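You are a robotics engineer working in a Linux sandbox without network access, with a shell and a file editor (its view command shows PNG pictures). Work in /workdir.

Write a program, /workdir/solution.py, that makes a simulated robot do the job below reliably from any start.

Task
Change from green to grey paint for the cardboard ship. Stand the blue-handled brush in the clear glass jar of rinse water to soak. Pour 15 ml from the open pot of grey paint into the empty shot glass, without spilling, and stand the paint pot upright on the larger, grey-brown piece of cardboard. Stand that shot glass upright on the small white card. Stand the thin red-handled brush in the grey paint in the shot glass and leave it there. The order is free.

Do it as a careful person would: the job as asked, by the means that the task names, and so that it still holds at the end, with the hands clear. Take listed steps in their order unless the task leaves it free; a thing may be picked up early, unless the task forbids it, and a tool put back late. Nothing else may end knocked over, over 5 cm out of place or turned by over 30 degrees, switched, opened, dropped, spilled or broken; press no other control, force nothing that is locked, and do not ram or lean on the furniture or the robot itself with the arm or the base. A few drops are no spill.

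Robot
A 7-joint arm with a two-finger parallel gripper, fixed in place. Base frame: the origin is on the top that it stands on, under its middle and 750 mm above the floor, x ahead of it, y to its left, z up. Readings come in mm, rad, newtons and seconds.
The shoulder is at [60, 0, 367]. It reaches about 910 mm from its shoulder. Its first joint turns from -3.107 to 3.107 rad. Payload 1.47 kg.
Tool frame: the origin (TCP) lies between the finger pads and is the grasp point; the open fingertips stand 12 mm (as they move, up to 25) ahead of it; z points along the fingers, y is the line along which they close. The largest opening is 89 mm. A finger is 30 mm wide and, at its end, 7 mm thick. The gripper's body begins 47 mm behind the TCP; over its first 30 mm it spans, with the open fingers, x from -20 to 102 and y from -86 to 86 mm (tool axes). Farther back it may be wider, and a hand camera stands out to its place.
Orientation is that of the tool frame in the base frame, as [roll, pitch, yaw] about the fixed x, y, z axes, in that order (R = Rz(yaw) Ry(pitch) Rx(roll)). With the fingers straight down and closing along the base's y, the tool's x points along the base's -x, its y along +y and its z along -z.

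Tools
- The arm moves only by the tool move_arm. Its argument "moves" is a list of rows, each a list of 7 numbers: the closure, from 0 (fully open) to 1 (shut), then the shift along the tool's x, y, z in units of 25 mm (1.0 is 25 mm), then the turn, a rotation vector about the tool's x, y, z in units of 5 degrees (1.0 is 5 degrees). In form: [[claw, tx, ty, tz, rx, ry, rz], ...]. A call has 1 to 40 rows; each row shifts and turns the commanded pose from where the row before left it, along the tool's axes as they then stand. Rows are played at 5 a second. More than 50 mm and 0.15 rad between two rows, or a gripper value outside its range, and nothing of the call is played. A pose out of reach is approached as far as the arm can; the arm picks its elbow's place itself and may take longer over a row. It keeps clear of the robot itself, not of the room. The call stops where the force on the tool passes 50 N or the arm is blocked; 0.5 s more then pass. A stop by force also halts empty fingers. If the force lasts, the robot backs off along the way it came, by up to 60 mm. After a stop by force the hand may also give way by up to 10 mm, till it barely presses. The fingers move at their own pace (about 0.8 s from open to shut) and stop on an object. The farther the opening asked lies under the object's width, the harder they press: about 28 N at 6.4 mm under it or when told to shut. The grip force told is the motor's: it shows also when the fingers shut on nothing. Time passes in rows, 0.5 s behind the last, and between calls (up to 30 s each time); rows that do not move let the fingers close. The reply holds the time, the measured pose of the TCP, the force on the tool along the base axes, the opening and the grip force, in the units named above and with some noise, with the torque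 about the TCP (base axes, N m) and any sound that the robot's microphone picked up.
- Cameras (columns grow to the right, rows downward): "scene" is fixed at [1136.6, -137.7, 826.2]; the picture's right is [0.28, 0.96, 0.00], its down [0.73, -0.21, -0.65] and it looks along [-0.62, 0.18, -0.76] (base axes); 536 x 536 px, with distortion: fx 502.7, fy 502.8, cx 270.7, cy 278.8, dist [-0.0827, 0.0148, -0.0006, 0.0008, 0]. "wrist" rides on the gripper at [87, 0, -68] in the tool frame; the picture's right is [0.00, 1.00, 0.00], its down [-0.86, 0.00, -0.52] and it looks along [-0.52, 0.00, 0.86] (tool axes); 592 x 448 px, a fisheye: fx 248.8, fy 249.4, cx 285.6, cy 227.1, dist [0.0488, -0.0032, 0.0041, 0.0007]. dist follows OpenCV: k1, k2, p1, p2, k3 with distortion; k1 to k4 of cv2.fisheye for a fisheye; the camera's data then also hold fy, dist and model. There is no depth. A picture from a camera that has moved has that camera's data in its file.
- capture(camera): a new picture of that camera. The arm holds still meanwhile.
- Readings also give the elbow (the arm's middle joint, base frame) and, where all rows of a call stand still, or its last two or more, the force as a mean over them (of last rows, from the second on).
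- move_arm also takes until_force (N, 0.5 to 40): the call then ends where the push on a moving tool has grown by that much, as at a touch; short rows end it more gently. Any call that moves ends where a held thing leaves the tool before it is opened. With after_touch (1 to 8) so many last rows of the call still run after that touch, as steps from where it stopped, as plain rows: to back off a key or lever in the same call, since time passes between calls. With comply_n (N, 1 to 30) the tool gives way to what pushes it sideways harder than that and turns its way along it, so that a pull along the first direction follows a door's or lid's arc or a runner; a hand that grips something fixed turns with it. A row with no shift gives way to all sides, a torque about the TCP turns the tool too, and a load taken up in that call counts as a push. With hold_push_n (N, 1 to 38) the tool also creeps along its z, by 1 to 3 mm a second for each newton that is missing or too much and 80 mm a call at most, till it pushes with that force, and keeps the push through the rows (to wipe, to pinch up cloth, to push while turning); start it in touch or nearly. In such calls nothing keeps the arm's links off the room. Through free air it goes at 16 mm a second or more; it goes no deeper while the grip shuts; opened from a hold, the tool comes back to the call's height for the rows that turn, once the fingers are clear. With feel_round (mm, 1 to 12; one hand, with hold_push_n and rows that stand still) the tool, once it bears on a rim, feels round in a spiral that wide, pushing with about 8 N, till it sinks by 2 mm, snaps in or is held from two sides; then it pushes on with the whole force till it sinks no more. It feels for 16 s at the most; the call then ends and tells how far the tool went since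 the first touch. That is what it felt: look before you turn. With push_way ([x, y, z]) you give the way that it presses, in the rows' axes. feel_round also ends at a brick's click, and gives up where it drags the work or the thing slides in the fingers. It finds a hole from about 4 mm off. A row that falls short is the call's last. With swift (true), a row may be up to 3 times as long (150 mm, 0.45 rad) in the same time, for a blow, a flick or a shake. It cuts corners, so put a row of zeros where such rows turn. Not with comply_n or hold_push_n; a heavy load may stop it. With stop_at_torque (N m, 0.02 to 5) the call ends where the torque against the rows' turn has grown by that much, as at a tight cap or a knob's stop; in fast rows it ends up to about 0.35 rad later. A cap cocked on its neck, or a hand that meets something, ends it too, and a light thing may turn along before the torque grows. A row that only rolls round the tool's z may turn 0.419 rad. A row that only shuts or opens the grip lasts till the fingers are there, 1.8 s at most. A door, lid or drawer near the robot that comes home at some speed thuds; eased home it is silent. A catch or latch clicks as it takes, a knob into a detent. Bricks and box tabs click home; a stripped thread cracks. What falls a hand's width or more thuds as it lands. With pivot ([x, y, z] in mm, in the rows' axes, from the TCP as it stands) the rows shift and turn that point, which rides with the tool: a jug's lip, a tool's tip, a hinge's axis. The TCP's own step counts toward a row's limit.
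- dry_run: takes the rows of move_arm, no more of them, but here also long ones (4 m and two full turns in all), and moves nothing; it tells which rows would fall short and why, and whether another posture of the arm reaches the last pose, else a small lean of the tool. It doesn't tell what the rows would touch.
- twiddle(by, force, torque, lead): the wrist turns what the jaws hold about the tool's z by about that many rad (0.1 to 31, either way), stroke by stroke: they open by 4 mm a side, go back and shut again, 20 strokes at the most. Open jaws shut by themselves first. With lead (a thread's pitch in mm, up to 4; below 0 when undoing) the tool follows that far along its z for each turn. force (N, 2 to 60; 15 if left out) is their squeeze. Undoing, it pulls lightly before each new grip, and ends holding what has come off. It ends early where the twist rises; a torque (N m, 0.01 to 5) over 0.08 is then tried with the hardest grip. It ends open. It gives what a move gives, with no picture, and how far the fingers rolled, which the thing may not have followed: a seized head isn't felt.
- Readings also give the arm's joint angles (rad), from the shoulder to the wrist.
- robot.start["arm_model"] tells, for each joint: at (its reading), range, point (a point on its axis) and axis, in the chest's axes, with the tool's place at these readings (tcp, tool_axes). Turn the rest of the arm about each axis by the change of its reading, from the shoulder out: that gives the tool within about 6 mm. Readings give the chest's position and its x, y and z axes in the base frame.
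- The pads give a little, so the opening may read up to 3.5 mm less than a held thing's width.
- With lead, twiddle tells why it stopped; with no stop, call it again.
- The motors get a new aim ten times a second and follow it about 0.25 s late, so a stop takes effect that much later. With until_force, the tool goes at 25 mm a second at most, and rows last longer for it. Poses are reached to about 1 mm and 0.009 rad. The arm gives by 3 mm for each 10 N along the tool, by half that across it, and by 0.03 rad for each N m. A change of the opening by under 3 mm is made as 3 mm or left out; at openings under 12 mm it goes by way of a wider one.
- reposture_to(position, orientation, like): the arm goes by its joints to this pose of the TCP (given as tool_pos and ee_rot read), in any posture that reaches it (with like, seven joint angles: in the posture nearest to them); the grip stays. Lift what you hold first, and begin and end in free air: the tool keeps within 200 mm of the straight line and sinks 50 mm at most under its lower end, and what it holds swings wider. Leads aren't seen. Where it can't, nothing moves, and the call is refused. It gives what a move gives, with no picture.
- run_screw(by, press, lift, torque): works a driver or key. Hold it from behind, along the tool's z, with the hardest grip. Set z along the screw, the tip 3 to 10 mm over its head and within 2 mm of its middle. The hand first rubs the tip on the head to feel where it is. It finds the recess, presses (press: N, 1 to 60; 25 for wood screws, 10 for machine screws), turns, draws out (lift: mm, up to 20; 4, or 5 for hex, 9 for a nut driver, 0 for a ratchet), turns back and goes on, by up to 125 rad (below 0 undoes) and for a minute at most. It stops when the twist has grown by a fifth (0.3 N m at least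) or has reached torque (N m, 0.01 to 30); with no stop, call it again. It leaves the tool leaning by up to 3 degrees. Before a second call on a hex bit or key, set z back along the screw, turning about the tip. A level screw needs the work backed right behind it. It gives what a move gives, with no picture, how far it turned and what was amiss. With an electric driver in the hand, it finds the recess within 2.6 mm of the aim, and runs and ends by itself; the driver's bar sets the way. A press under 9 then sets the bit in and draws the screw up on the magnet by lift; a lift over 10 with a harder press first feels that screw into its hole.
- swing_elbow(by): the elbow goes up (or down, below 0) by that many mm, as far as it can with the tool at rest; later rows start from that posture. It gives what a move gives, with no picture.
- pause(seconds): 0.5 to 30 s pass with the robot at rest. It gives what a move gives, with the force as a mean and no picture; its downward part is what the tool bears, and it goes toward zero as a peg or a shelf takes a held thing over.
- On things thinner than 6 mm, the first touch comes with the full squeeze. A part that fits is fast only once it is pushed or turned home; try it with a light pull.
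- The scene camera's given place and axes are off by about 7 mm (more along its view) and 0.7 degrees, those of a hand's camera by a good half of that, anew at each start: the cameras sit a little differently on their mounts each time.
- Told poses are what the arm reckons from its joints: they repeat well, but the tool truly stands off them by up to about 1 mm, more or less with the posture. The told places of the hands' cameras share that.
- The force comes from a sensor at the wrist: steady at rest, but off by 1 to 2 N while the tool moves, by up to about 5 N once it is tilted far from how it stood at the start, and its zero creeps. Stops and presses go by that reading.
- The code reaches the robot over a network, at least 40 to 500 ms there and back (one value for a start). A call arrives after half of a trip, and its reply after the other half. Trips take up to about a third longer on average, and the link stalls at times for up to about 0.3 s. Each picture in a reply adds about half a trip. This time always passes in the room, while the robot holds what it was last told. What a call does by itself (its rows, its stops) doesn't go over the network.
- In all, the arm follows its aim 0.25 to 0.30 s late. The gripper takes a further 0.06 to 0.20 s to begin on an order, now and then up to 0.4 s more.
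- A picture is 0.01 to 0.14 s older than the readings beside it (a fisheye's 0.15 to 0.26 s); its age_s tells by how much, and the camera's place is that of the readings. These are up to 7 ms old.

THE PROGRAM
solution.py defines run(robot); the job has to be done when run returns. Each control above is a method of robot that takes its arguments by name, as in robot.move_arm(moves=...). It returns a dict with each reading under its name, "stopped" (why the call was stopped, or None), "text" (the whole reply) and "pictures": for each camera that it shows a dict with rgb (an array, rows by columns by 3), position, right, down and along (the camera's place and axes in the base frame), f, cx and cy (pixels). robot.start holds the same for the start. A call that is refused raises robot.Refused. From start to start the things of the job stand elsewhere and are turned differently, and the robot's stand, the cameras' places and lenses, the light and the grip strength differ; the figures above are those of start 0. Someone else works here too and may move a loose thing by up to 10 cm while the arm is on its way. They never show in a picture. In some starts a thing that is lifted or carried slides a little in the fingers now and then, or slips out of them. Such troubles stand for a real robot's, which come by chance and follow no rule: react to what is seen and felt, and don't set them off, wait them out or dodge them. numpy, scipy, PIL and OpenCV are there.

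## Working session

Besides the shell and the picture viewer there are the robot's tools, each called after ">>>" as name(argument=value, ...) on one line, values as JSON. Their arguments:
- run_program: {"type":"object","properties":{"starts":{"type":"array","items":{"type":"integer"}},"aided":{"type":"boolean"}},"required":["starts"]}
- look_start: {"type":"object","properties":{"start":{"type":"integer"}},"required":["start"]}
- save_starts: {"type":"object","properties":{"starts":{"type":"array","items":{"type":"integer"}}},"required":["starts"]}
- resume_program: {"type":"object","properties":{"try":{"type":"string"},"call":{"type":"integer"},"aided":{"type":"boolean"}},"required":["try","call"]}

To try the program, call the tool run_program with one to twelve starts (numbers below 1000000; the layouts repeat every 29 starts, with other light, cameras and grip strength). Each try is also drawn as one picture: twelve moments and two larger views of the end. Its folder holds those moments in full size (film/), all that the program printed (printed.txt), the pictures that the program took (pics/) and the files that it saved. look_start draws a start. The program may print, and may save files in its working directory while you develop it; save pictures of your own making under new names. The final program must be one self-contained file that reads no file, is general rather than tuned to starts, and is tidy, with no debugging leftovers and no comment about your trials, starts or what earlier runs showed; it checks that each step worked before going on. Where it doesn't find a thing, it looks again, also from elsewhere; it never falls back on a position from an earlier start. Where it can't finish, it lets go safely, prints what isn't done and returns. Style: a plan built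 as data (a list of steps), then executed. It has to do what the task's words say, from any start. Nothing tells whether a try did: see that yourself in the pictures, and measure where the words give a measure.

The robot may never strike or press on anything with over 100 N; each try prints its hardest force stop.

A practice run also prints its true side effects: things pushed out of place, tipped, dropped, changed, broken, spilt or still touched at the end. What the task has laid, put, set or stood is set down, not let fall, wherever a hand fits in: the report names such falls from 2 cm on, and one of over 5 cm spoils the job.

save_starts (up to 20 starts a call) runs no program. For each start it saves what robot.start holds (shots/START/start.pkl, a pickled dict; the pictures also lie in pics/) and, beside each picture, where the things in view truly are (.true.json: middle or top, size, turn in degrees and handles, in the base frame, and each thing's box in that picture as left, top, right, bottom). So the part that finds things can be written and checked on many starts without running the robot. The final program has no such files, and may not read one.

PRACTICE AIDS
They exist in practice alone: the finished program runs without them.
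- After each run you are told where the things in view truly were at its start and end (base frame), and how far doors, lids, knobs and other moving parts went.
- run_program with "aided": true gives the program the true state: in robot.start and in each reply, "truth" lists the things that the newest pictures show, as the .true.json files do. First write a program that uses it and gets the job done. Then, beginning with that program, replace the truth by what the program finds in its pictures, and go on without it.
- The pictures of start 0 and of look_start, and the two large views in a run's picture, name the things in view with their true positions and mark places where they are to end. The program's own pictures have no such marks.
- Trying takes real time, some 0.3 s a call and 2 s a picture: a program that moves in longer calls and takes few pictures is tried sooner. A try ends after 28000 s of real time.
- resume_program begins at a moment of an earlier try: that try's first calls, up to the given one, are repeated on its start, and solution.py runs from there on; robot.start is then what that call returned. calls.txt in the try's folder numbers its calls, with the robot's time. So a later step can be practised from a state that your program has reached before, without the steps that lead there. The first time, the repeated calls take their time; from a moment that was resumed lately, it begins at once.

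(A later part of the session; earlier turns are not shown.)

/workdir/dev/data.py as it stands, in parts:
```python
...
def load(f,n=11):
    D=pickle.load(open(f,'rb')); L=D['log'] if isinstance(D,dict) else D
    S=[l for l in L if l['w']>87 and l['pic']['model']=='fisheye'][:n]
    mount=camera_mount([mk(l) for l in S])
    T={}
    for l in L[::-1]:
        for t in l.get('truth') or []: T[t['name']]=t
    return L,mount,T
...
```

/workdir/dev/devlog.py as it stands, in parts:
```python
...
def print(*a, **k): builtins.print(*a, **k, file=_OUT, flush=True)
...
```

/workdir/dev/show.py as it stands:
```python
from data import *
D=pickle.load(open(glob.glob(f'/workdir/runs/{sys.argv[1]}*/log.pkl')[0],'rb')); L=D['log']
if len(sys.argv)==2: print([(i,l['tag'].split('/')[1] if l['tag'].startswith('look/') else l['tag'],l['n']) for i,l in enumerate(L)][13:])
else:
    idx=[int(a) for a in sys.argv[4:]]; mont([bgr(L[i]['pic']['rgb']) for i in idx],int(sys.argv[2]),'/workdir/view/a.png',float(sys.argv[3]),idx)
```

>>> run_program(starts=[41,29,31,32,34,35,37,38,39,40], aided=true)

```text
start 41: the program ran to its end; ended at 425 s after 213 calls; force stops 0; side effects: none; picture: runs/026_start41/film.png
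truly, at the start (base frame, mm): flat paint brush middle [587.0, -110.0, 4.0], turned -7.0 degrees; rinse jar middle [338.0, -227.0, 43.0], turned -63.0 degrees; grey paint pot middle [411.0, 99.0, 25.0], turned 75.0 degrees; empty shot glass middle [476.0, 34.0, 25.0], turned -81.0 degrees; cardboard test panel middle [350.0, 10.0, 1.0], turned 180.0 degrees; white name card middle [883.0, -63.0, 1.0], turned -78.0 degrees; round paint brush middle [256.0, 25.0, 3.0], turned -96.0 degrees; red flag middle [712.0, -234.0, 188.0], turned 174.0 degrees; green paint bottle cap middle [265.0, -410.0, 100.0], turned 180.0 degrees; red paint pot cap middle [185.0, -210.0, 48.0], turned 180.0 degrees; red paint pot middle [185.0, -210.0, 25.0], turned 180.0 degrees; green paint bottle middle [265.0, -410.0, 52.0], turned 180.0 degrees; cardboard ship middle [734.0, -235.0, 93.0], turned 174.0 degrees; grey paint pot cap middle [200.0, -320.0, 6.0], turned 180.0 degrees
truly, at the end (base frame, mm): flat paint brush middle [367.0, -251.0, 113.0], turned 143.0 degrees; rinse jar middle [338.0, -227.0, 43.0], turned -63.0 degrees; grey paint pot middle [349.0, 8.0, 27.0], turned -126.0 degrees; empty shot glass middle [884.0, -61.0, 26.0], turned 179.0 degrees; cardboard test panel middle [350.0, 10.0, 1.0], turned 180.0 degrees; white name card middle [883.0, -63.0, 1.0], turned -78.0 degrees; round paint brush middle [926.0, -63.0, 88.0], turned 177.0 degrees; red flag middle [712.0, -234.0, 188.0], turned 174.0 degrees; red paint pot cap middle [185.0, -210.0, 48.0], turned 180.0 degrees; cardboard ship middle [734.0, -235.0, 93.0], turned 174.0 degrees; shot glass of paint middle [774.0, -129.0, 25.0], turned 180.0 degrees
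truly, parts that move: dryer switch slides from 0 (shut) to 22 (open) mm: -0 at the start, -0 to -0 on the way, -0 at the end; gun turret turns from 0 (shut) to 70 (open) degrees: 45 at the start, 45 to 45 on the way, 45 at the end
the grey paint pot has slid in the fingers | the blue brush has slid in the fingers | About 14.9 ml of grey paint are in the shot glass.
cpu 89 calls 213 pics 45

start 29: the program ran to its end; ended at 376 s after 189 calls; force stops 0; side effects: none; picture: runs/026_start29/film.png
truly, at the start (base frame, mm): flat paint brush middle [537.0, -110.0, 4.0], turned -7.0 degrees; rinse jar middle [394.0, -187.0, 43.0], turned -66.0 degrees; grey paint pot middle [658.0, 93.0, 25.0], turned -133.0 degrees; empty shot glass middle [757.0, 101.0, 25.0], turned 102.0 degrees; cardboard test panel middle [279.0, 21.0, 1.0], turned 117.0 degrees; white name card middle [888.0, 70.0, 1.0], turned 97.0 degrees; round paint brush middle [470.0, 14.0, 3.0], turned -108.0 degrees; red flag middle [662.0, -234.0, 188.0], turned 174.0 degrees; cardboard ship middle [684.0, -235.0, 93.0], turned 174.0 degrees; gun turret middle [768.0, -233.0, 99.0], turned to 45.0 degrees (shut 0.0, open 70.0); shot glass of paint middle [724.0, -129.0, 25.0], turned 180.0 degrees; red paint pot cap middle [135.0, -210.0, 48.0], turned 180.0 degrees; green paint bottle cap middle [215.0, -410.0, 100.0], turned 180.0 degrees
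truly, at the end (base frame, mm): flat paint brush middle [425.0, -206.0, 113.0], turned 150.0 degrees; rinse jar middle [394.0, -187.0, 43.0], turned -66.0 degrees; grey paint pot middle [280.0, 16.0, 27.0], turned -5.0 degrees; empty shot glass middle [887.0, 69.0, 26.0], turned 39.0 degrees; cardboard test panel middle [279.0, 21.0, 1.0], turned 117.0 degrees; white name card middle [888.0, 70.0, 1.0], turned 97.0 degrees; round paint brush middle [884.0, 108.0, 87.0], turned -82.0 degrees; red flag middle [662.0, -234.0, 188.0], turned 174.0 degrees; shot glass of paint middle [724.0, -129.0, 25.0], turned 180.0 degrees; cardboard ship middle [684.0, -235.0, 93.0], turned 174.0 degrees; gun turret middle [768.0, -233.0, 99.0], turned to 45.0 degrees (shut 0.0, open 70.0)
truly, parts that move: gun turret turns from 0 (shut) to 70 (open) degrees: 45 at the start, 45 to 45 on the way, 45 at the end; dryer switch slides from 0 (shut) to 22 (open) mm: -0 at the start, -0 to -0 on the way, -0 at the end
About 14.9 ml of grey paint are in the shot glass.
cpu 87 calls 189 pics 45

start 31: the program ran to its end; ended at 396 s after 198 calls; force stops 0; side effects: none; picture: runs/026_start31/film.png
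truly, at the start (base frame, mm): flat paint brush middle [528.0, 373.0, 4.0], turned 38.0 degrees; rinse jar middle [585.0, 130.0, 43.0], turned 167.0 degrees; grey paint pot middle [342.0, 373.0, 25.0], turned 177.0 degrees; empty shot glass middle [442.0, 561.0, 25.0], turned -65.0 degrees; cardboard test panel middle [258.0, 251.0, 1.0], turned -26.0 degrees; white name card middle [492.0, 683.0, 1.0], turned 94.0 degrees; round paint brush middle [433.0, 226.0, 3.0], turned 136.0 degrees
truly, at the end (base frame, mm): flat paint brush middle [621.0, 140.0, 112.0], turned -167.0 degrees; rinse jar middle [585.0, 130.0, 43.0], turned 167.0 degrees; grey paint pot middle [257.0, 252.0, 27.0], turned -176.0 degrees; empty shot glass middle [493.0, 685.0, 26.0], turned -77.0 degrees; cardboard test panel middle [258.0, 251.0, 1.0], turned -26.0 degrees; white name card middle [492.0, 683.0, 1.0], turned 94.0 degrees; round paint brush middle [542.0, 756.0, 32.0], turned -127.0 degrees; red paint pot cap middle [315.0, 18.0, 48.0], turned -135.0 degrees; red paint pot middle [315.0, 18.0, 25.0], turned -135.0 degrees; red flag middle [705.0, 374.0, 188.0], turned -140.0 degrees
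truly, parts that move: dryer switch slides from 0 (shut) to 22 (open) mm: -0 at the start, -0 to -0 on the way, -0 at the end; hot glue stick in the gun slides from 0 (shut) to 46 (open) mm: 0 at the start, 0 to 0 on the way, 0 at the end; glue gun trigger slides from 0 (shut) to 11 (open) mm: -0 at the start, -0 to -0 on the way, -0 at the end; glue gun switch slides from 0 (shut) to 12 (open) mm: 0 at the start, 0 to 0 on the way, 0 at the end; gun turret turns from 0 (shut) to 70 (open) degrees: 45 at the start, 45 to 45 on the way, 45 at the end
the fingers did not close on the blue brush | About 14.3 ml of grey paint are in the shot glass.
cpu 89 calls 197 pics 48

start 32: the program ran to its end; ended at 360 s after 203 calls; force stops 0; side effects: none; picture: runs/026_start32/film.png
truly, at the start (base frame, mm): flat paint brush middle [571.0, 434.0, 4.0], turned 46.0 degrees; rinse jar middle [555.0, 216.0, 43.0], turned 96.0 degrees; grey paint pot middle [288.0, 371.0, 25.0], turned -10.0 degrees; empty shot glass middle [522.0, 649.0, 25.0], turned -90.0 degrees; cardboard test panel middle [143.0, 299.0, 1.0], turned 152.0 degrees; white name card middle [442.0, 582.0, 1.0], turned 100.0 degrees; round paint brush middle [497.0, 140.0, 3.0], turned 142.0 degrees
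truly, at the end (base frame, mm): flat paint brush middle [570.0, 250.0, 114.0], turned -112.0 degrees; rinse jar middle [555.0, 216.0, 43.0], turned 96.0 degrees; grey paint pot middle [142.0, 299.0, 27.0], turned 175.0 degrees; empty shot glass middle [443.0, 584.0, 26.0], turned -77.0 degrees; cardboard test panel middle [143.0, 299.0, 1.0], turned 152.0 degrees; white name card middle [442.0, 582.0, 1.0], turned 100.0 degrees; round paint brush middle [464.0, 618.0, 87.0], turned -121.0 degrees; red paint pot cap middle [350.0, 53.0, 48.0], turned -135.0 degrees; red paint pot middle [350.0, 53.0, 25.0], turned -135.0 degrees
truly, parts that move: dryer switch slides from 0 (shut) to 22 (open) mm: -0 at the start, -0 to -0 on the way, -0 at the end; glue gun trigger slides from 0 (shut) to 11 (open) mm: -0 at the start, -0 to -0 on the way, -0 at the end; glue gun switch slides from 0 (shut) to 12 (open) mm: 0 at the start, 0 to 0 on the way, 0 at the end; hot glue stick in the gun slides from 0 (shut) to 46 (open) mm: 0 at the start, 0 to 0 on the way, 0 at the end; gun turret turns from 0 (shut) to 70 (open) degrees: 45 at the start, 45 to 45 on the way, 45 at the end; top desk drawer slides from 0 (shut) to 360 (open) mm: 0 at the start, 0 to 0 on the way, 0 at the end
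the blue brush has slid in the fingers | About 14.7 ml of grey paint are in the shot glass.
cpu 93 calls 203 pics 48

start 34: the program ran to its end; ended at 374 s after 209 calls; force stops 0; side effects: none; picture: runs/026_start34/film.png
truly, at the start (base frame, mm): flat paint brush middle [498.0, 408.0, 4.0], turned -137.0 degrees; rinse jar middle [488.0, 144.0, 43.0], turned -84.0 degrees; grey paint pot middle [419.0, 518.0, 25.0], turned -59.0 degrees; empty shot glass middle [484.0, 581.0, 25.0], turned -28.0 degrees; cardboard test panel middle [206.0, 291.0, 1.0], turned -152.0 degrees; white name card middle [561.0, 632.0, 1.0], turned -83.0 degrees; round paint brush middle [279.0, 150.0, 3.0], turned -102.0 degrees; red flag middle [669.0, 338.0, 188.0], turned -141.0 degrees; red paint pot cap middle [279.0, -18.0, 48.0], turned -135.0 degrees; green paint bottle cap middle [477.0, -103.0, 100.0], turned -135.0 degrees
truly, at the end (base frame, mm): flat paint brush middle [524.0, 154.0, 112.0], turned -165.0 degrees; rinse jar middle [488.0, 144.0, 43.0], turned -84.0 degrees; grey paint pot middle [210.0, 293.0, 27.0], turned 71.0 degrees; empty shot glass middle [562.0, 634.0, 26.0], turned -26.0 degrees; cardboard test panel middle [206.0, 291.0, 1.0], turned -152.0 degrees; white name card middle [561.0, 632.0, 1.0], turned -83.0 degrees; round paint brush middle [588.0, 666.0, 88.0], turned -128.0 degrees; red flag middle [669.0, 338.0, 188.0], turned -141.0 degrees; red paint pot cap middle [279.0, -18.0, 48.0], turned -135.0 degrees
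truly, parts that move: dryer switch slides from 0 (shut) to 22 (open) mm: -0 at the start, -0 to -0 on the way, -0 at the end; glue gun switch slides from 0 (shut) to 12 (open) mm: 0 at the start, 0 to 0 on the way, 0 at the end; hot glue stick in the gun slides from 0 (shut) to 46 (open) mm: 0 at the start, 0 to 0 on the way, 0 at the end; glue gun trigger slides from 0 (shut) to 11 (open) mm: -0 at the start, -0 to -0 on the way, -0 at the end; gun turret turns from 0 (shut) to 70 (open) degrees: 45 at the start, 45 to 45 on the way, 45 at the end
the red brush has slid in the fingers | the red brush did not come to rest | About 15.3 ml of grey paint are in the shot glass.
cpu 87 calls 209 pics 48

start 35: the program ran to its end; ended at 341 s after 180 calls; force stops 0; side effects: none; picture: runs/026_start35/film.png
truly, at the start (base frame, mm): flat paint brush middle [530.0, 274.0, 4.0], turned -35.0 degrees; rinse jar middle [465.0, 113.0, 43.0], turned 28.0 degrees; grey paint pot middle [334.0, 494.0, 25.0], turned 174.0 degrees; empty shot glass middle [570.0, 545.0, 25.0], turned 78.0 degrees; cardboard test panel middle [206.0, 340.0, 1.0], turned 144.0 degrees; white name card middle [441.0, 600.0, 1.0], turned -46.0 degrees; round paint brush middle [287.0, 187.0, 3.0], turned -115.0 degrees
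truly, at the end (base frame, mm): flat paint brush middle [502.0, 120.0, 113.0], turned -166.0 degrees; rinse jar middle [465.0, 113.0, 43.0], turned 28.0 degrees; grey paint pot middle [206.0, 341.0, 27.0], turned -79.0 degrees; empty shot glass middle [441.0, 601.0, 26.0], turned 77.0 degrees; cardboard test panel middle [206.0, 340.0, 1.0], turned 144.0 degrees; white name card middle [441.0, 600.0, 1.0], turned -46.0 degrees; round paint brush middle [466.0, 635.0, 88.0], turned -125.0 degrees; red paint pot cap middle [350.0, 53.0, 48.0], turned -135.0 degrees; red paint pot middle [350.0, 53.0, 25.0], turned -135.0 degrees
truly, parts that move: dryer switch slides from 0 (shut) to 22 (open) mm: -0 at the start, -0 to -0 on the way, -0 at the end; hot glue stick in the gun slides from 0 (shut) to 46 (open) mm: 0 at the start, 0 to 0 on the way, 0 at the end; glue gun switch slides from 0 (shut) to 12 (open) mm: 0 at the start, 0 to 0 on the way, 0 at the end; glue gun trigger slides from 0 (shut) to 11 (open) mm: -0 at the start, -0 to -0 on the way, -0 at the end; gun turret turns from 0 (shut) to 70 (open) degrees: 45 at the start, 45 to 45 on the way, 45 at the end
About 15.5 ml of grey paint are in the shot glass.
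cpu 84 calls 179 pics 46

start 37: the program ran to its end; ended at 515 s after 278 calls; force stops 0; side effects: none; picture: runs/026_start37/film.png
truly, at the start (base frame, mm): flat paint brush middle [537.0, -110.0, 4.0], turned -7.0 degrees; rinse jar middle [311.0, -420.0, 43.0], turned -163.0 degrees; grey paint pot middle [237.0, -9.0, 25.0], turned 21.0 degrees; empty shot glass middle [556.0, 39.0, 25.0], turned -132.0 degrees; cardboard test panel middle [393.0, 109.0, 1.0], turned 32.0 degrees; white name card middle [806.0, 105.0, 1.0], turned 142.0 degrees; round paint brush middle [184.0, -137.0, 3.0], turned 167.0 degrees; green paint bottle cap middle [215.0, -410.0, 100.0], turned 180.0 degrees; red paint pot cap middle [135.0, -210.0, 48.0], turned 180.0 degrees; green paint bottle middle [215.0, -410.0, 52.0], turned 180.0 degrees; cardboard ship middle [684.0, -235.0, 93.0], turned 174.0 degrees
truly, at the end (base frame, mm): flat paint brush middle [332.0, -450.0, 113.0], turned 124.0 degrees; rinse jar middle [311.0, -420.0, 43.0], turned -163.0 degrees; grey paint pot middle [393.0, 112.0, 27.0], turned -35.0 degrees; empty shot glass middle [808.0, 107.0, 26.0], turned -153.0 degrees; cardboard test panel middle [393.0, 109.0, 1.0], turned 32.0 degrees; white name card middle [806.0, 105.0, 1.0], turned 142.0 degrees; round paint brush middle [850.0, 115.0, 88.0], turned -172.0 degrees; red flag middle [662.0, -234.0, 188.0], turned 174.0 degrees; shot glass of paint middle [724.0, -129.0, 25.0], turned 180.0 degrees
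truly, parts that move: dryer switch slides from 0 (shut) to 22 (open) mm: -0 at the start, -0 to -0 on the way, -0 at the end; gun turret turns from 0 (shut) to 70 (open) degrees: 45 at the start, 45 to 45 on the way, 45 at the end
the red brush has slid in the fingers | the red brush has slid in the fingers | the red brush has slid in the fingers | the fingers did not close on the red brush | About 14.3 ml of grey paint are in the shot glass.
cpu 98 calls 278 pics 52

start 38: the program ran to its end; ended at 368 s after 177 calls; force stops 0; side effects: none; picture: runs/026_start38/film.png
truly, at the start (base frame, mm): flat paint brush middle [647.0, 83.0, 4.0], turned -168.0 degrees; rinse jar middle [245.0, -173.0, 43.0], turned 167.0 degrees; grey paint pot middle [411.0, -36.0, 25.0], turned -48.0 degrees; empty shot glass middle [511.0, 5.0, 25.0], turned 8.0 degrees; cardboard test panel middle [252.0, 20.0, 1.0], turned 23.0 degrees; white name card middle [889.0, -86.0, 1.0], turned -169.0 degrees; round paint brush middle [382.0, -201.0, 3.0], turned 54.0 degrees
truly, at the end (base frame, mm): flat paint brush middle [222.0, -202.0, 112.0], turned 48.0 degrees; rinse jar middle [245.0, -173.0, 43.0], turned 167.0 degrees; grey paint pot middle [252.0, 20.0, 27.0], turned 124.0 degrees; empty shot glass middle [874.0, -80.0, 26.0], turned -107.0 degrees; cardboard test panel middle [252.0, 20.0, 1.0], turned 23.0 degrees; white name card middle [889.0, -86.0, 1.0], turned -169.0 degrees; round paint brush middle [915.0, -86.0, 88.0], turned 173.0 degrees; red flag middle [662.0, -234.0, 188.0], turned 174.0 degrees; cardboard ship middle [684.0, -235.0, 93.0], turned 174.0 degrees; shot glass of paint middle [724.0, -129.0, 25.0], turned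 180.0 degrees; gun turret middle [768.0, -233.0, 99.0], turned to 45.0 degrees (shut 0.0, open 70.0)
truly, parts that move: dryer switch slides from 0 (shut) to 22 (open) mm: -0 at the start, -0 to -0 on the way, -0 at the end; gun turret turns from 0 (shut) to 70 (open) degrees: 45 at the start, 45 to 45 on the way, 45 at the end
About 14.5 ml of grey paint are in the shot glass.
cpu 93 calls 177 pics 43

start 39: the program ran to its end; ended at 386 s after 205 calls; force stops 0; side effects: none; picture: runs/026_start39/film.png
truly, at the start (base frame, mm): flat paint brush middle [637.0, -110.0, 4.0], turned -7.0 degrees; rinse jar middle [486.0, -400.0, 43.0], turned -16.0 degrees; grey paint pot middle [371.0, 99.0, 25.0], turned 69.0 degrees; empty shot glass middle [837.0, 7.0, 25.0], turned -95.0 degrees; cardboard test panel middle [534.0, 26.0, 1.0], turned 137.0 degrees; white name card middle [812.0, 137.0, 1.0], turned -36.0 degrees; round paint brush middle [221.0, -52.0, 3.0], turned 71.0 degrees; red flag middle [762.0, -234.0, 188.0], turned 174.0 degrees; red paint pot cap middle [235.0, -210.0, 48.0], turned 180.0 degrees; red paint pot middle [235.0, -210.0, 25.0], turned 180.0 degrees; green paint bottle cap middle [315.0, -410.0, 100.0], turned 180.0 degrees
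truly, at the end (base frame, mm): flat paint brush middle [513.0, -426.0, 112.0], turned 136.0 degrees; rinse jar middle [486.0, -400.0, 43.0], turned -16.0 degrees; grey paint pot middle [534.0, 29.0, 27.0], turned -72.0 degrees; empty shot glass middle [815.0, 137.0, 26.0], turned -85.0 degrees; cardboard test panel middle [534.0, 26.0, 1.0], turned 137.0 degrees; white name card middle [812.0, 137.0, 1.0], turned -36.0 degrees; round paint brush middle [821.0, 97.0, 87.0], turned 99.0 degrees; red flag middle [762.0, -234.0, 188.0], turned 174.0 degrees
truly, parts that move: dryer switch slides from 0 (shut) to 22 (open) mm: -0 at the start, -0 to -0 on the way, -0 at the end; gun turret turns from 0 (shut) to 70 (open) degrees: 45 at the start, 45 to 45 on the way, 45 at the end; top desk drawer slides from 0 (shut) to 360 (open) mm: 0 at the start, 0 to 0 on the way, 0 at the end
the fingers did not close on the blue brush | About 16.0 ml of grey paint are in the shot glass.
cpu 89 calls 200 pics 48

start 40: the program ran to its end; ended at 797 s after 420 calls; force stops 0; side effects: spare glass tipped; spilled 11 ml or g; something was spilt; picture: runs/026_start40/film.png
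truly, at the start (base frame, mm): flat paint brush middle [792.0, 32.0, 4.0], turned -86.0 degrees; rinse jar middle [657.0, -409.0, 43.0], turned 177.0 degrees; grey paint pot middle [638.0, -9.0, 25.0], turned 10.0 degrees; empty shot glass middle [912.0, 47.0, 25.0], turned 132.0 degrees; cardboard test panel middle [359.0, 107.0, 1.0], turned -133.0 degrees; white name card middle [706.0, 102.0, 1.0], turned -65.0 degrees; round paint brush middle [449.0, -290.0, 3.0], turned -104.0 degrees
truly, at the end (base frame, mm): flat paint brush middle [689.0, -430.0, 112.0], turned 145.0 degrees; rinse jar middle [657.0, -409.0, 43.0], turned 177.0 degrees; grey paint pot middle [358.0, 107.0, 27.0], turned 61.0 degrees; empty shot glass middle [649.0, 55.0, 19.0], turned 80.0 degrees; cardboard test panel middle [359.0, 107.0, 1.0], turned -133.0 degrees; white name card middle [706.0, 102.0, 1.0], turned -65.0 degrees; round paint brush middle [449.0, -290.0, 3.0], turned -104.0 degrees; green paint bottle cap middle [365.0, -410.0, 100.0], turned 180.0 degrees; red paint pot cap middle [285.0, -210.0, 48.0], turned 180.0 degrees; red paint pot middle [285.0, -210.0, 25.0], turned 180.0 degrees; green paint bottle middle [365.0, -410.0, 52.0], turned 180.0 degrees; grey paint pot cap middle [300.0, -320.0, 6.0], turned 180.0 degrees; hair dryer middle [127.0, -236.0, 28.0], turned 180.0 degrees; dryer switch middle [84.0, -215.0, 50.0], slid to -0.0 (shut 0.0, open 22.0); brush pot middle [275.0, -530.0, 63.0], turned 180.0 degrees; red flag middle [812.0, -234.0, 188.0], turned 174.0 degrees
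truly, parts that move: dryer switch slides from 0 (shut) to 22 (open) mm: -0 at the start, -0 to -0 on the way, -0 at the end; gun turret turns from 0 (shut) to 70 (open) degrees: 45 at the start, 45 to 45 on the way, 45 at the end; glue gun switch slides from 0 (shut) to 12 (open) mm: 0 at the start, 0 to 0 on the way, 0 at the end; hot glue stick in the gun slides from 0 (shut) to 46 (open) mm: 0 at the start, 0 to 0 on the way, 0 at the end; glue gun trigger slides from 0 (shut) to 11 (open) mm: -0 at the start, -0 to -0 on the way, -0 at the end
the load has slipped out of the fingers | the shot glass is not in sight | the shot glass is not in the hand | the shot glass is not where the hand expects it | the shot glass is not where the hand expects it | the shot glass is not where the hand expects it | the shot glass is not where the hand expects it | the shot glass is not where the hand expects it | the shot glass is not where the hand expects it | the shot glass is not where the hand expects it | NOT DONE: stand the shot glass on the white card | NOT DONE: stand the red brush in the shot glass | About 14.5 ml of grey paint are in the shot glass.
cpu 259 calls 420 pics 102
```

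```bash
tail -n +13 /tmp/sheet2.txt; cd /workdir/runs; grep -h scores 026_*/dev.txt | sed 's/np.float64//g'; grep -H '  grip' 026_*/dev.txt | awk '$3<12' | cut -c1-110
```

```text
27 0.70 (0.18) e2/0 0.66 (0.16) e6/-2 c0.08/184 c0.74/5 c0.53/2 c0.38/5 w0.64/4 w0.32/6
28 0.65 (0.21) e3/2 0.51 (0.11) e2/2 c0.68/3 c0.49/2 w0.66/1 w0.31/1
30 0.78 (0.18) e3/1 0.49 (0.09) e4/0 c0.74/2 c0.58/2 w0.58/2 w0.29/2
33 0.79 (0.18) e2/-2 0.65 (0.13) e5/2 c0.10/193 c0.68/2 c0.53/2 w0.73/2 w0.35/1
36 0.67 (0.20) e1/-2 0.66 (0.16) e5/0 c0.13/2 c0.60/3 c0.48/3 w0.83/4 w0.38/2
41 0.85 (0.20) e1/0 0.54 (0.12) e0/-2 c0.93/1 c0.63/1 w0.73/3 w0.31/2
44 0.60 (0.19) e0/3 0.77 (0.15) e2/-1 c0.53/4 c0.42/4 w0.87/2 w0.42/2
47 0.77 (0.21) e7/-1 0.61 (0.13) e7/3 c0.85/2 c0.60/2 w0.79/2 w0.36/2
50 0.79 (0.22) e1/-1 0.56 (0.15) e1/-2 c0.76/1 c0.63/1 w0.66/2 w0.31/2
54 0.76 (0.18) e3/-2 0.62 (0.09) e3/-1 w0.84/2 w0.51/2 c0.80/2 c0.56/3 w0.83/2 w0.84/2 w0.79/2 w0.29/2
  scores [0.76, 0.65, 0.45, 0.68, 0.74, (0.93), (0.9)]
  scores [0.73, 0.56, 0.45, 0.65, 0.7, (0.92), (0.87)]
  scores [0.64, 0.63, 0.52, 0.57, 0.74, (0.88), (0.85)]
  scores [0.78, 0.5, 0.38, 0.48, 0.55, (0.76), (0.75)]
  scores [0.74, 0.63, 0.49, 0.66, 0.83, (0.83), (0.86)]
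  scores [0.69, 0.69, 0.27, 0.61, 0.72, (0.67), (0.82)]
  scores [0.76, 0.38, 0.48, 0.78, 0.65, (0.85), (0.82)]
  scores [0.77, 0.54, 0.56, 0.41, 0.68, (0.69), (0.79)]
  scores [0.69, 0.61, 0.38, 0.57, 0.61, (0.81), (0.83)]
  scores [0.85, 0.53, 0.56, 0.85, 0.78, (0.86), (0.9)]
026_start29/dev.txt:  grip 7.2 [-0.1 -0.2  0.2] inhand [1.7 0.1 0.2] tilt 1 vs 0 4
026_start29/dev.txt:  grip 6.0 [ 0.7 -0.1 -0. ] inhand [ 0.7 -1.  -0. ] tilt 1 vs 0 0
026_start31/dev.txt:  grip 0.0 [-0.5 -0.8 -0.5] inhand [26.6 74.3 -0.7] tilt 0 vs 0 4
026_start31/dev.txt:  grip 7.0 [0.4 0.4 0.1] inhand [-1.9  0.7  0.1] tilt 1 vs 0 4
026_start31/dev.txt:  grip 5.9 [-0.7 -0.1 -0. ] inhand [-4.3 -0.7  0. ] tilt 0 vs 0 0
026_start32/dev.txt:  grip 6.1 [-0.1  0.1  1.6] inhand [-48.9   0.1   1.6] tilt 0 vs 0 4
026_start32/dev.txt:  grip 7.2 [-0.2 -0.4  1.6] inhand [1.4 0.3 1.5] tilt 1 vs 0 14
026_start32/dev.txt:  grip 5.6 [-0.9 -0.1  1.1] inhand [0.4 0.7 1. ] tilt 0 vs 0 13
026_start34/dev.txt:  grip 7.2 [-0.2 -1.  -0.3] inhand [ 0.6 -0.5 -0.3] tilt 0 vs 0 4
026_start34/dev.txt:  grip 6.0 [-0.2 -0.1  0.1] inhand [-1.6 -0.1  0.1] tilt 0 vs 0 0
026_start34/dev.txt:  grip 5.6 [-0.5  0.3  0.3] inhand [-0.6  0.2  0.3] tilt 45 vs 0 13
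026_start35/dev.txt:  grip 7.1 [ 0.3 -0.4 -0.4] inhand [-1.4  0.6 -0.4] tilt 1 vs 0 4
026_start35/dev.txt:  grip 6.1 [-0.3  0.1 -0.3] inhand [ 0.   0.2 -0.3] tilt 0 vs 0 0
026_start37/dev.txt:  grip 7.0 [-0.5 -0.4 -0.6] inhand [-4.5  0.1 -0.6] tilt 1 vs 0 4
026_start37/dev.txt:  grip 5.8 [ 0.1  0.2 -0.4] inhand [-1.9  0.7  0.1] tilt 0 vs 0 37
026_start37/dev.txt:  grip 5.1 [ 0.6 -0.1 -0.4] inhand [-4.1  1.   0.5] tilt 1 vs 0 37
026_start37/dev.txt:  grip 5.1 [ 0.6 -0.3 -0.2] inhand [-3.8  0.5  0.5] tilt 1 vs 0 37
026_start37/dev.txt:  grip 0.0 [-0.6  0.7 -0.6] inhand [ 59.8  21.9 -24.6] tilt 0 vs 0 47
026_start37/dev.txt:  grip 6.1 [-0.1 -0.5 -0.2] inhand [-1.3 -0.2 -0.2] tilt 1 vs 0 0
026_start38/dev.txt:  grip 7.2 [-0.6  0.3 -0. ] inhand [-0.7  0.3  0. ] tilt 0 vs 0 4
026_start38/dev.txt:  grip 6.0 [-0.6  0.8  0.1] inhand [-3.4 -0.   0.1] tilt 0 vs 0 0
026_start39/dev.txt:  grip 0.0 [-0.4  0.3 -0.4] inhand [-49.5 -24.8  -0.6] tilt 0 vs 0 4
026_start39/dev.txt:  grip 7.0 [-0.7 -0.5  0.5] inhand [-2.3 -0.2  0.5] tilt 0 vs 0 14
026_start39/dev.txt:  grip 5.9 [-0.7 -0.2  0.7] inhand [ 0.1 -0.5  0.7] tilt 1 vs 0 24
026_start40/dev.txt:  grip 7.5 [-0.6  0.7  1. ] inhand [-0.5  0.3  1. ] tilt 1 vs 0 4
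026_start41/dev.txt:  grip 7.6 [ 0.4 -0.3  0.1] inhand [-0.8 -0.3  0.1] tilt 0 vs 0 0
026_start41/dev.txt:  grip 7.1 [ 0.4  0.2 -0. ] inhand [-1.4  0.4 -0. ] tilt 1 vs 0 14
026_start41/dev.txt:  grip 4.8 [-0.2 -1.  -0.3] inhand [-0.2  0.2 -0.3] tilt 1 vs 0 40
```

```bash
cd /workdir/dev; sed -n '/stand the red/,$p' ../runs/026_start31/dev.txt | cut -c1-150; sed -n '/stand the shot glass on/,$p' ../runs/026_start40/dev.txt | head -22 | cut -c1-150; python3 t_trace.py 026_start31 026_start40 026_start37 026_start34 026_start41;  python3 show.py 026_start31 3 0.8 -4 -3 -2 -1; python3 - <<'E'
import pickle,numpy as np
D=pickle.load(open(f'/workdir/runs/026_start31/log.pkl','rb'))
for t in D['trace'][-12:]:
    print(t['n'],t['name'],t['clock'],t['tool_pos'],t['gripper_width'],t['force'],(t['stopped'] or '')[:40],[(x['centre'],x['tilt'],x['yaw']) for x in t['truth'] or [] if x['name']=='round paint brush'])
E
```

```text
stand the red brush in the shot glass
  way 2 30 [ 0.5  0.2 -0.   2.4  0.   0.6  1.3] route 100 3 0 0.01
  spot red brush 0.97 4.5 err [ 4.3 -1.4]
  touch True [0.7 0.4 0.5] 19.5
  grip 5.9 [-0.7 -0.1 -0. ] inhand [-4.3 -0.7  0. ] tilt 0 vs 0 0
  seat [-2.  -0.9 -2.5] 0.24 5.9 inhand [-2.5  0.4  0.1] tilt 0 vs 2
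  way 2 42 [ 0.7  1.1  0.   1.7 -0.4 -1.1  0.1] route 220 7 0 0.01
  seat [-2.   0.  -2.3] 0.23 5.9 inhand [-2.8  0.1  0.4] tilt 80 vs 78
  spot shot glass 0.57 1.9 err [0.7 0.2]
  seat [-2.   0.  -1.2] 0.24 5.9 inhand [-2.9 -0.8  0.6] tilt 80 vs 79
  touch True [0.5 0.4 2. ] inhand [-2.1  0.1  0.3] tilt 79 vs 78
  stands [0.91 1.  ] 0.5 16
  way 14 99 [ 1.   0.7 -0.   1.6  0.   0.4 -0. ] route 100 3 0 0.02
  stands [0.91 0.8 ] 0.73 15
take the hand away
  way 13 99 [ 1.  -0.3 -0.   2.4  0.   0.8 -0. ] route 100 3 0 0.05
About 14.3 ml of grey paint are in the shot glass.
stand the shot glass on the white card
  way 1 92 [-0.3  0.5  0.   2.4 -1.3 -0.6  0.4] route 100 3 0 0.02
  spot shot glass 0.69 3.1 err [-0.6  1.5]
  spot shot glass 0.86 0.6 err [-0.   1.4]
  grip 42.0 [-0.2  0.4  0.3] inhand [-0.7  0.6 -0.2] tilt 0 vs 0 0
  seat [0.  0.  1.2] 0.23 42.0 inhand [-0.   0.5 -1.3] tilt 0 vs 0
  way 1 59 [-0.1  0.4  0.   2.3 -0.8 -0.3  0.5] route 180 5 0   [stop] 122 the held thing left the tool; the commanded pose is now the measured one
  the load has slipped out of the fingers
  way 15 93 [ 0.2  0.2  0.   2.4 -0.   0.4  0. ] route 100 3 0 0.01
  spot shot glass 0.3 80.4 err [13.  -4.7]
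  way 13 85 [ 0.4  0.2  0.   2.4 -0.   0.4  0. ] route 100 3 0 0.02
  spot shot glass 0.28 167.9 err [105.1   3.6]
  way 13 85 [ 0.   0.2  0.   2.4 -0.   0.4  0. ] route 100 3 0 0.01
  spot shot glass 0.28 167.9 err [105.1   3.6]
  way 17 99 [-0.1 -0.3  0.1  2.5 -0.2  1.   1.4] route 100 3 0 0.04
  spot shot glass 0.26 800.1 err [-589.9 -574.4]
  the shot glass is not in sight
  way 13 93 [ 0.2  0.2  0.   2.4 -0.   0.4  0. ] route 100 3 0 0.01
  spot shot glass 0.33 80.0 err [10.2 -9.6]
  way 1 92 [ 0.1  0.5  0.   2.5  0.  -0.5 -0. ] route 100 3 0 0.01
  spot shot glass 0.34 11.6 err [ 13.5 -20.7]
  spot shot glass 0.26 6.3 err [ 19.8 -21.7]
== 026_start31
   moved 134 274.3 move_arm flat paint brush [528. 373.   4.] 38.0 -> [459. 410.   4.] 73.0 tilt 0 d 78.0 tcp [520. 367. 145.] 141.0 -> [516. 361.  33.] 34.0 last seen 132 w 21.8
   moved 189 385.6 move_arm round paint brush [509. 710.  99.] -122.0 -> [542. 756.  32.] -127.0 tilt 20 d 88.0 tcp [500. 696. 117.] 25.0 -> [500. 696. 117.] 25.0 last seen 188 w 49.9
== 026_start40
   stop 122 239.6 the held thing left the tool; the commanded pose is now the measured one
   moved 122 239.6 reposture_to empty shot glass [587.  92.  50.] 109.0 -> [653.  78.  19.] 71.0 tilt 84 d 74.0 tcp [587.  92.  65.] 15.0 -> [595. 104. 153.] 104.0 last seen 120 w 0.0
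   moved 194 340.6 move_arm empty shot glass [642.  61.  39.] 81.0 -> [649.  55.  19.] 80.0 tilt 84 d 22.0 tcp [666.  57.  65.] 36.0 -> [667.  57.  65.] 36.0 last seen 193 w 80.0
== 026_start37
   slide 153 300.9 reposture_to round paint brush [-20.8   0.7  29.3] -> [-18.9   3.3  35.1] w 6.1 z 140.3 tilt 17
   slide 154 302.4 reposture_to round paint brush [-18.9   3.3  35.1] -> [-18.2   1.3  38.2] w 5.1 z 260.5 tilt 17
   slide 168 322.2 move_arm round paint brush [-18.2   1.3  38.2] -> [-19.    0.4  35.1] w 5.1 z 45.3 tilt 9
   slide 169 325.6 move_arm round paint brush [-19.    0.4  35.1] -> [-21.1   0.5  29.8] w 5.1 z 27.7 tilt 1
   slide 184 352.2 reposture_to round paint brush [-23.    1.   29.7] -> [-20.5   4.3  37.2] w 5.8 z 140.1 tilt 19
   slide 185 353.7 reposture_to round paint brush [-20.5   4.3  37.2] -> [-19.1   1.4  40.9] w 5.1 z 260.0 tilt 20
   slide 198 371.8 move_arm round paint brush [-19.1   1.4  40.9] -> [-21.7   0.7  36.1] w 5.1 z 45.7 tilt 9
   slide 199 375.3 move_arm round paint brush [-21.7   0.7  36.1] -> [-23.6   0.5  30. ] w 5.1 z 27.4 tilt 1
   slide 214 401.6 reposture_to round paint brush [-22.7   0.5  29.7] -> [-18.8   4.3  39.1] w 5.8 z 140.4 tilt 22
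   slide 215 403.1 reposture_to round paint brush [-18.8   4.3  39.1] -> [-16.6   1.5  43.8] w 5.1 z 260.4 tilt 24
   slide 228 421.1 move_arm round paint brush [-16.6   1.5  43.8] -> [-21.4   0.7  35.8] w 5.1 z 45.6 tilt 9
   slide 229 424.5 move_arm round paint brush [-21.4   0.7  35.8] -> [-23.1   0.6  29.8] w 5.1 z 27.4 tilt 1
   moved 238 442.4 move_arm round paint brush [ 182. -133.    3.] 167.0 -> [ 242. -168.    3.] 164.0 tilt 0 d 69.0 tcp [ 276. -178.  140.] 172.0 -> [ 199. -135.   36.] 37.0 last seen 236 w 19.8
== 026_start34
   slide 164 302.4 move_arm round paint brush [-7.6 -0.1 22.1] -> [-7.3 -0.1 26. ] w 5.6 z 49.0 tilt 11
   stop 173 313.4 stopped in row 7: the held thing left the tool; the commanded pose is now the measured one
== 026_start41
   slide 53 102.8 move_arm grey paint pot [-3.5  0.   3.6] -> [-11.7   0.2  15.3] w 43.7 z 54.3 tilt 0
186 move_arm 378.3 [491.7, 682.5, 134.0] 5.9 [-0.8, -2.4, 3.5]  [([502.0, 699.0, 120.0], 79, -123.0)]
187 move_arm 382.2 [492.3, 683.3, 116.1] 5.9 [-0.7, -2.1, 4.2] stopped in row 16: the force on the tool [([503.0, 700.0, 102.0], 79, -123.0)]
188 move_arm 383.9 [499.7, 695.8, 116.8] 5.9 [-0.4, -2.1, 3.3]  [([509.0, 710.0, 99.0], 68, -122.0)]
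189 move_arm 385.6 [499.6, 695.9, 116.7] 49.9 [-0.4, -2.2, 3.0]  [([542.0, 756.0, 32.0], 20, -127.0)]
190 move_arm 387.2 [465.3, 641.4, 142.5] 49.9 [0.0, -2.4, 2.8]  [([542.0, 756.0, 32.0], 20, -127.0)]
191 capture None None None None  [([542.0, 756.0, 32.0], 20, -127.0)]
192 reposture_to 390.4 [435.2, 592.8, 203.3] 49.9 [-0.1, -1.0, 1.3]  [([542.0, 756.0, 32.0], 20, -127.0)]
193 move_arm 391.3 [435.3, 593.2, 203.3] 49.9 [-0.1, -1.1, 1.0]  [([542.0, 756.0, 32.0], 20, -127.0)]
194 capture None None None None  [([542.0, 756.0, 32.0], 20, -127.0)]
195 reposture_to 393.9 [358.0, 470.8, 261.1] 49.9 [0.0, -0.5, 0.5]  [([542.0, 756.0, 32.0], 20, -127.0)]
196 reposture_to 395.4 [280.1, 348.0, 317.4] 49.9 [0.0, 0.1, 0.0]  [([542.0, 756.0, 32.0], 20, -127.0)]
197 move_arm 396.3 [280.2, 348.2, 317.5] 49.9 [0.1, 0.1, 0.4]  [([542.0, 756.0, 32.0], 20, -127.0)]
```

View /workdir/view/a.png

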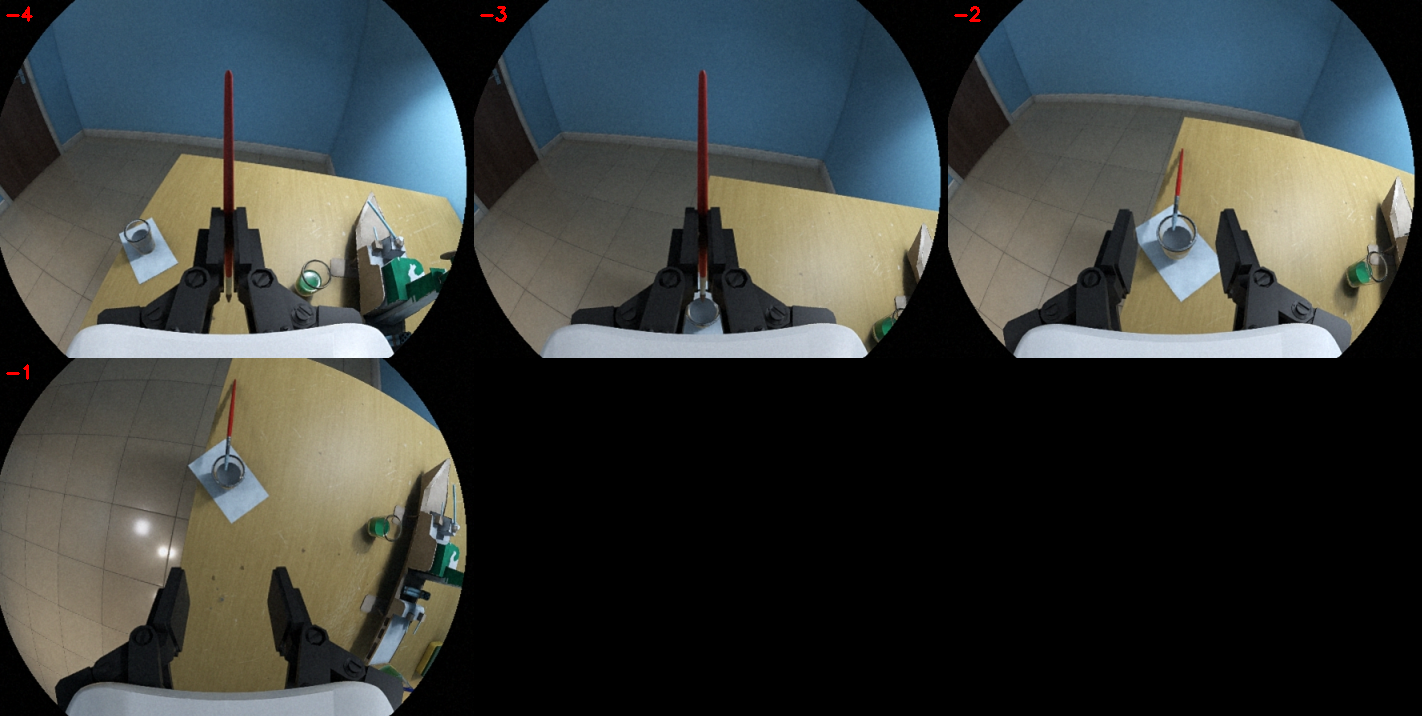

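View /workdir/runs/026_start31/film.png

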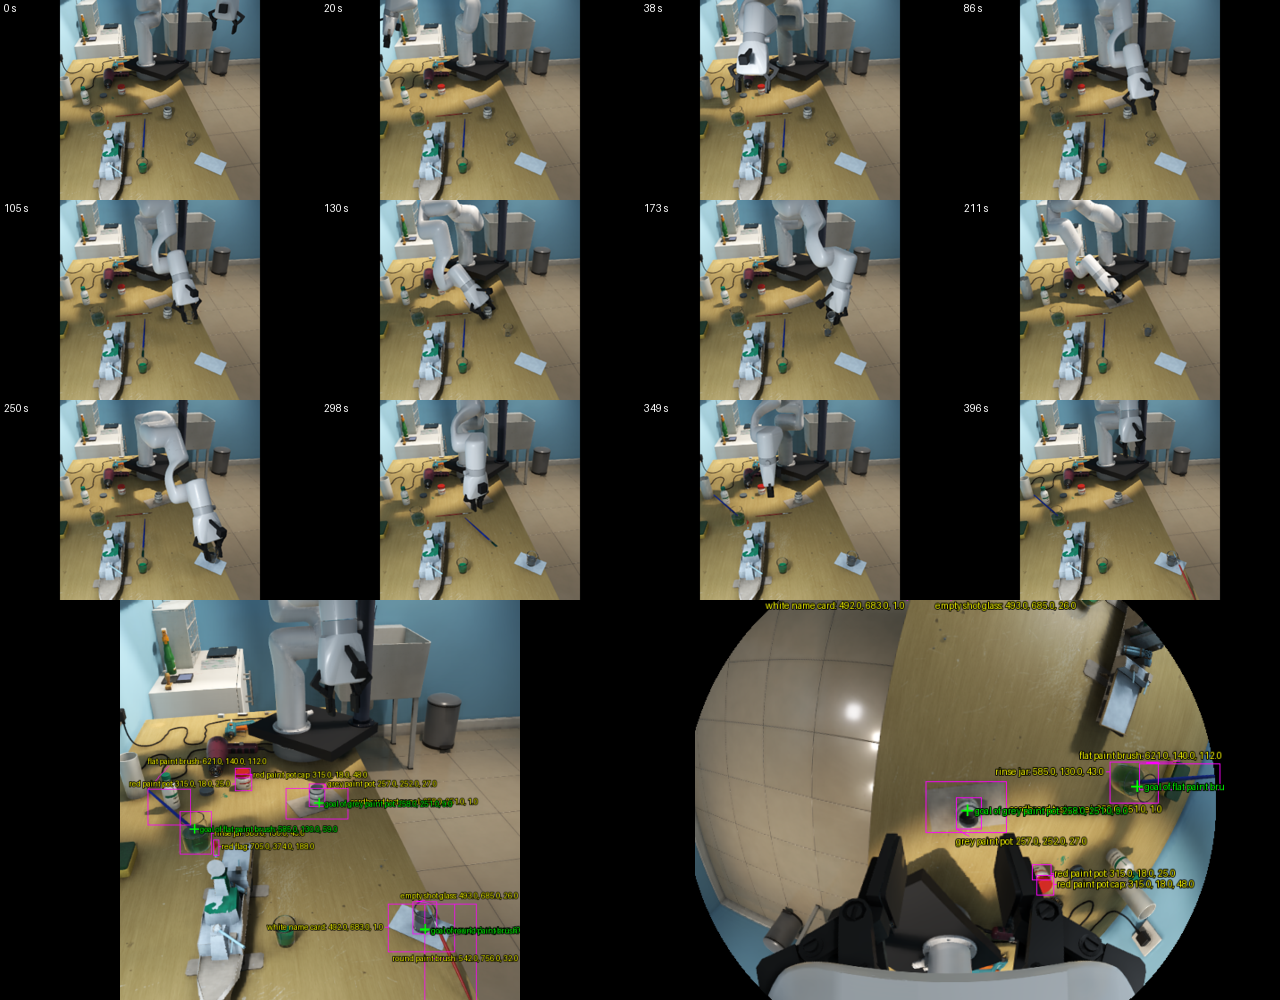

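```bash
cd /workdir/dev; sed -n '112,126p' ../runs/026_start40/calls.txt | cut -c1-220; python3 - <<'E'
import pickle,numpy as np
D=pickle.load(open(f'/workdir/runs/026_start40/log.pkl','rb'))
for t in D['trace'][114:124]:
    print(t['n'],t['name'],t['clock'],t['tool_pos'],t['ee_rot'],t['gripper_width'],t['force'],(t['stopped'] or '')[:40],[(x['centre'],x['tilt'],x['yaw']) for x in t['truth'] or [] if x['name']=='empty shot glass'])
E
cd ../runs; grep -h '  stands' 02[2-6]*/dev.txt | sed 's/.*\]//' | awk '{print $1}' | sort | uniq -c | tr '\n' ';'; grep -l 'left the tool' 0[12]*/dev.txt | while read f; do echo $f $(grep -B6 'left the tool' $f | grep -E '  grip' | head -1 | cut -c1-12); done
```

```text
112 220.2 s move_arm
113 226.6 s reposture_to
114 227.6 s move_arm
115 227.7 s capture
116 229.4 s move_arm
117 229.7 s capture
118 233.0 s move_arm
119 234.8 s move_arm
120 236.3 s move_arm
121 236.5 s capture
122 239.6 s reposture_to
123 240.8 s move_arm
124 242.7 s move_arm
125 245.6 s reposture_to
126 246.5 s move_arm
115 capture None None None None None  [([588.0, 91.0, 25.0], 0, 109.0)]
116 move_arm 229.4 [558.5, 69.8, 87.4] [3.14, -0.662, 0.66] 80.0 [0.3, 0.6, 0.3]  [([588.0, 91.0, 25.0], 0, 109.0)]
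117 capture None None None None None  [([588.0, 91.0, 25.0], 0, 109.0)]
118 move_arm 233.0 [587.2, 93.0, 40.0] [3.14, -0.661, 0.658] 79.5 [0.1, 0.4, 0.8]  [([588.0, 91.0, 25.0], 0, 109.0)]
119 move_arm 234.8 [587.2, 92.9, 40.3] [3.14, -0.661, 0.658] 42.0 [0.0, 0.4, 1.0]  [([587.0, 92.0, 25.0], 0, 110.0)]
120 move_arm 236.3 [586.8, 92.5, 64.9] [3.14, -0.661, 0.658] 42.0 [0.1, 0.6, -0.3]  [([587.0, 92.0, 50.0], 0, 109.0)]
121 capture None None None None None  [([587.0, 92.0, 50.0], 0, 110.0)]
122 reposture_to 239.6 [595.1, 104.1, 153.1] [-3.124, -0.703, 0.658] 0.0 [2.1, -0.4, 3.6] the held thing left the tool; the comman [([653.0, 78.0, 19.0], 84, 71.0)]
123 move_arm 240.8 [591.7, 104.2, 148.6] [-3.11, -0.691, 0.65] 0.0 [0.3, 0.0, 0.6]  [([653.0, 78.0, 19.0], 84, 71.0)]
124 move_arm 242.7 [591.6, 104.2, 148.5] [-3.11, -0.691, 0.65] 80.5 [0.3, 0.2, 0.5]  [([653.0, 78.0, 19.0], 84, 71.0)]
      1 0.5;      1 0.67;      1 0.72;      1 0.73;      1 0.87;      1 0.96;      2 0.97;     78 1.0;015_start3/dev.txt grip 5.2 [
020_start10/dev.txt grip 0.0 [
020_start24/dev.txt grip 4.3 [
020_start26/dev.txt grip 0.0 [
021_start10/dev.txt grip 43.5
021_start26/dev.txt grip 6.0 [
023_start2/dev.txt grip 5.9 [
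023_start6/dev.txt grip 5.9 [
024_start10/dev.txt grip 7.2 [
024_start6/dev.txt grip 5.9 [
025_start41/dev.txt grip 0.0 [
025_start47/dev.txt grip 6.1 [
026_start34/dev.txt grip 6.0 [
026_start40/dev.txt grip 42.0
```

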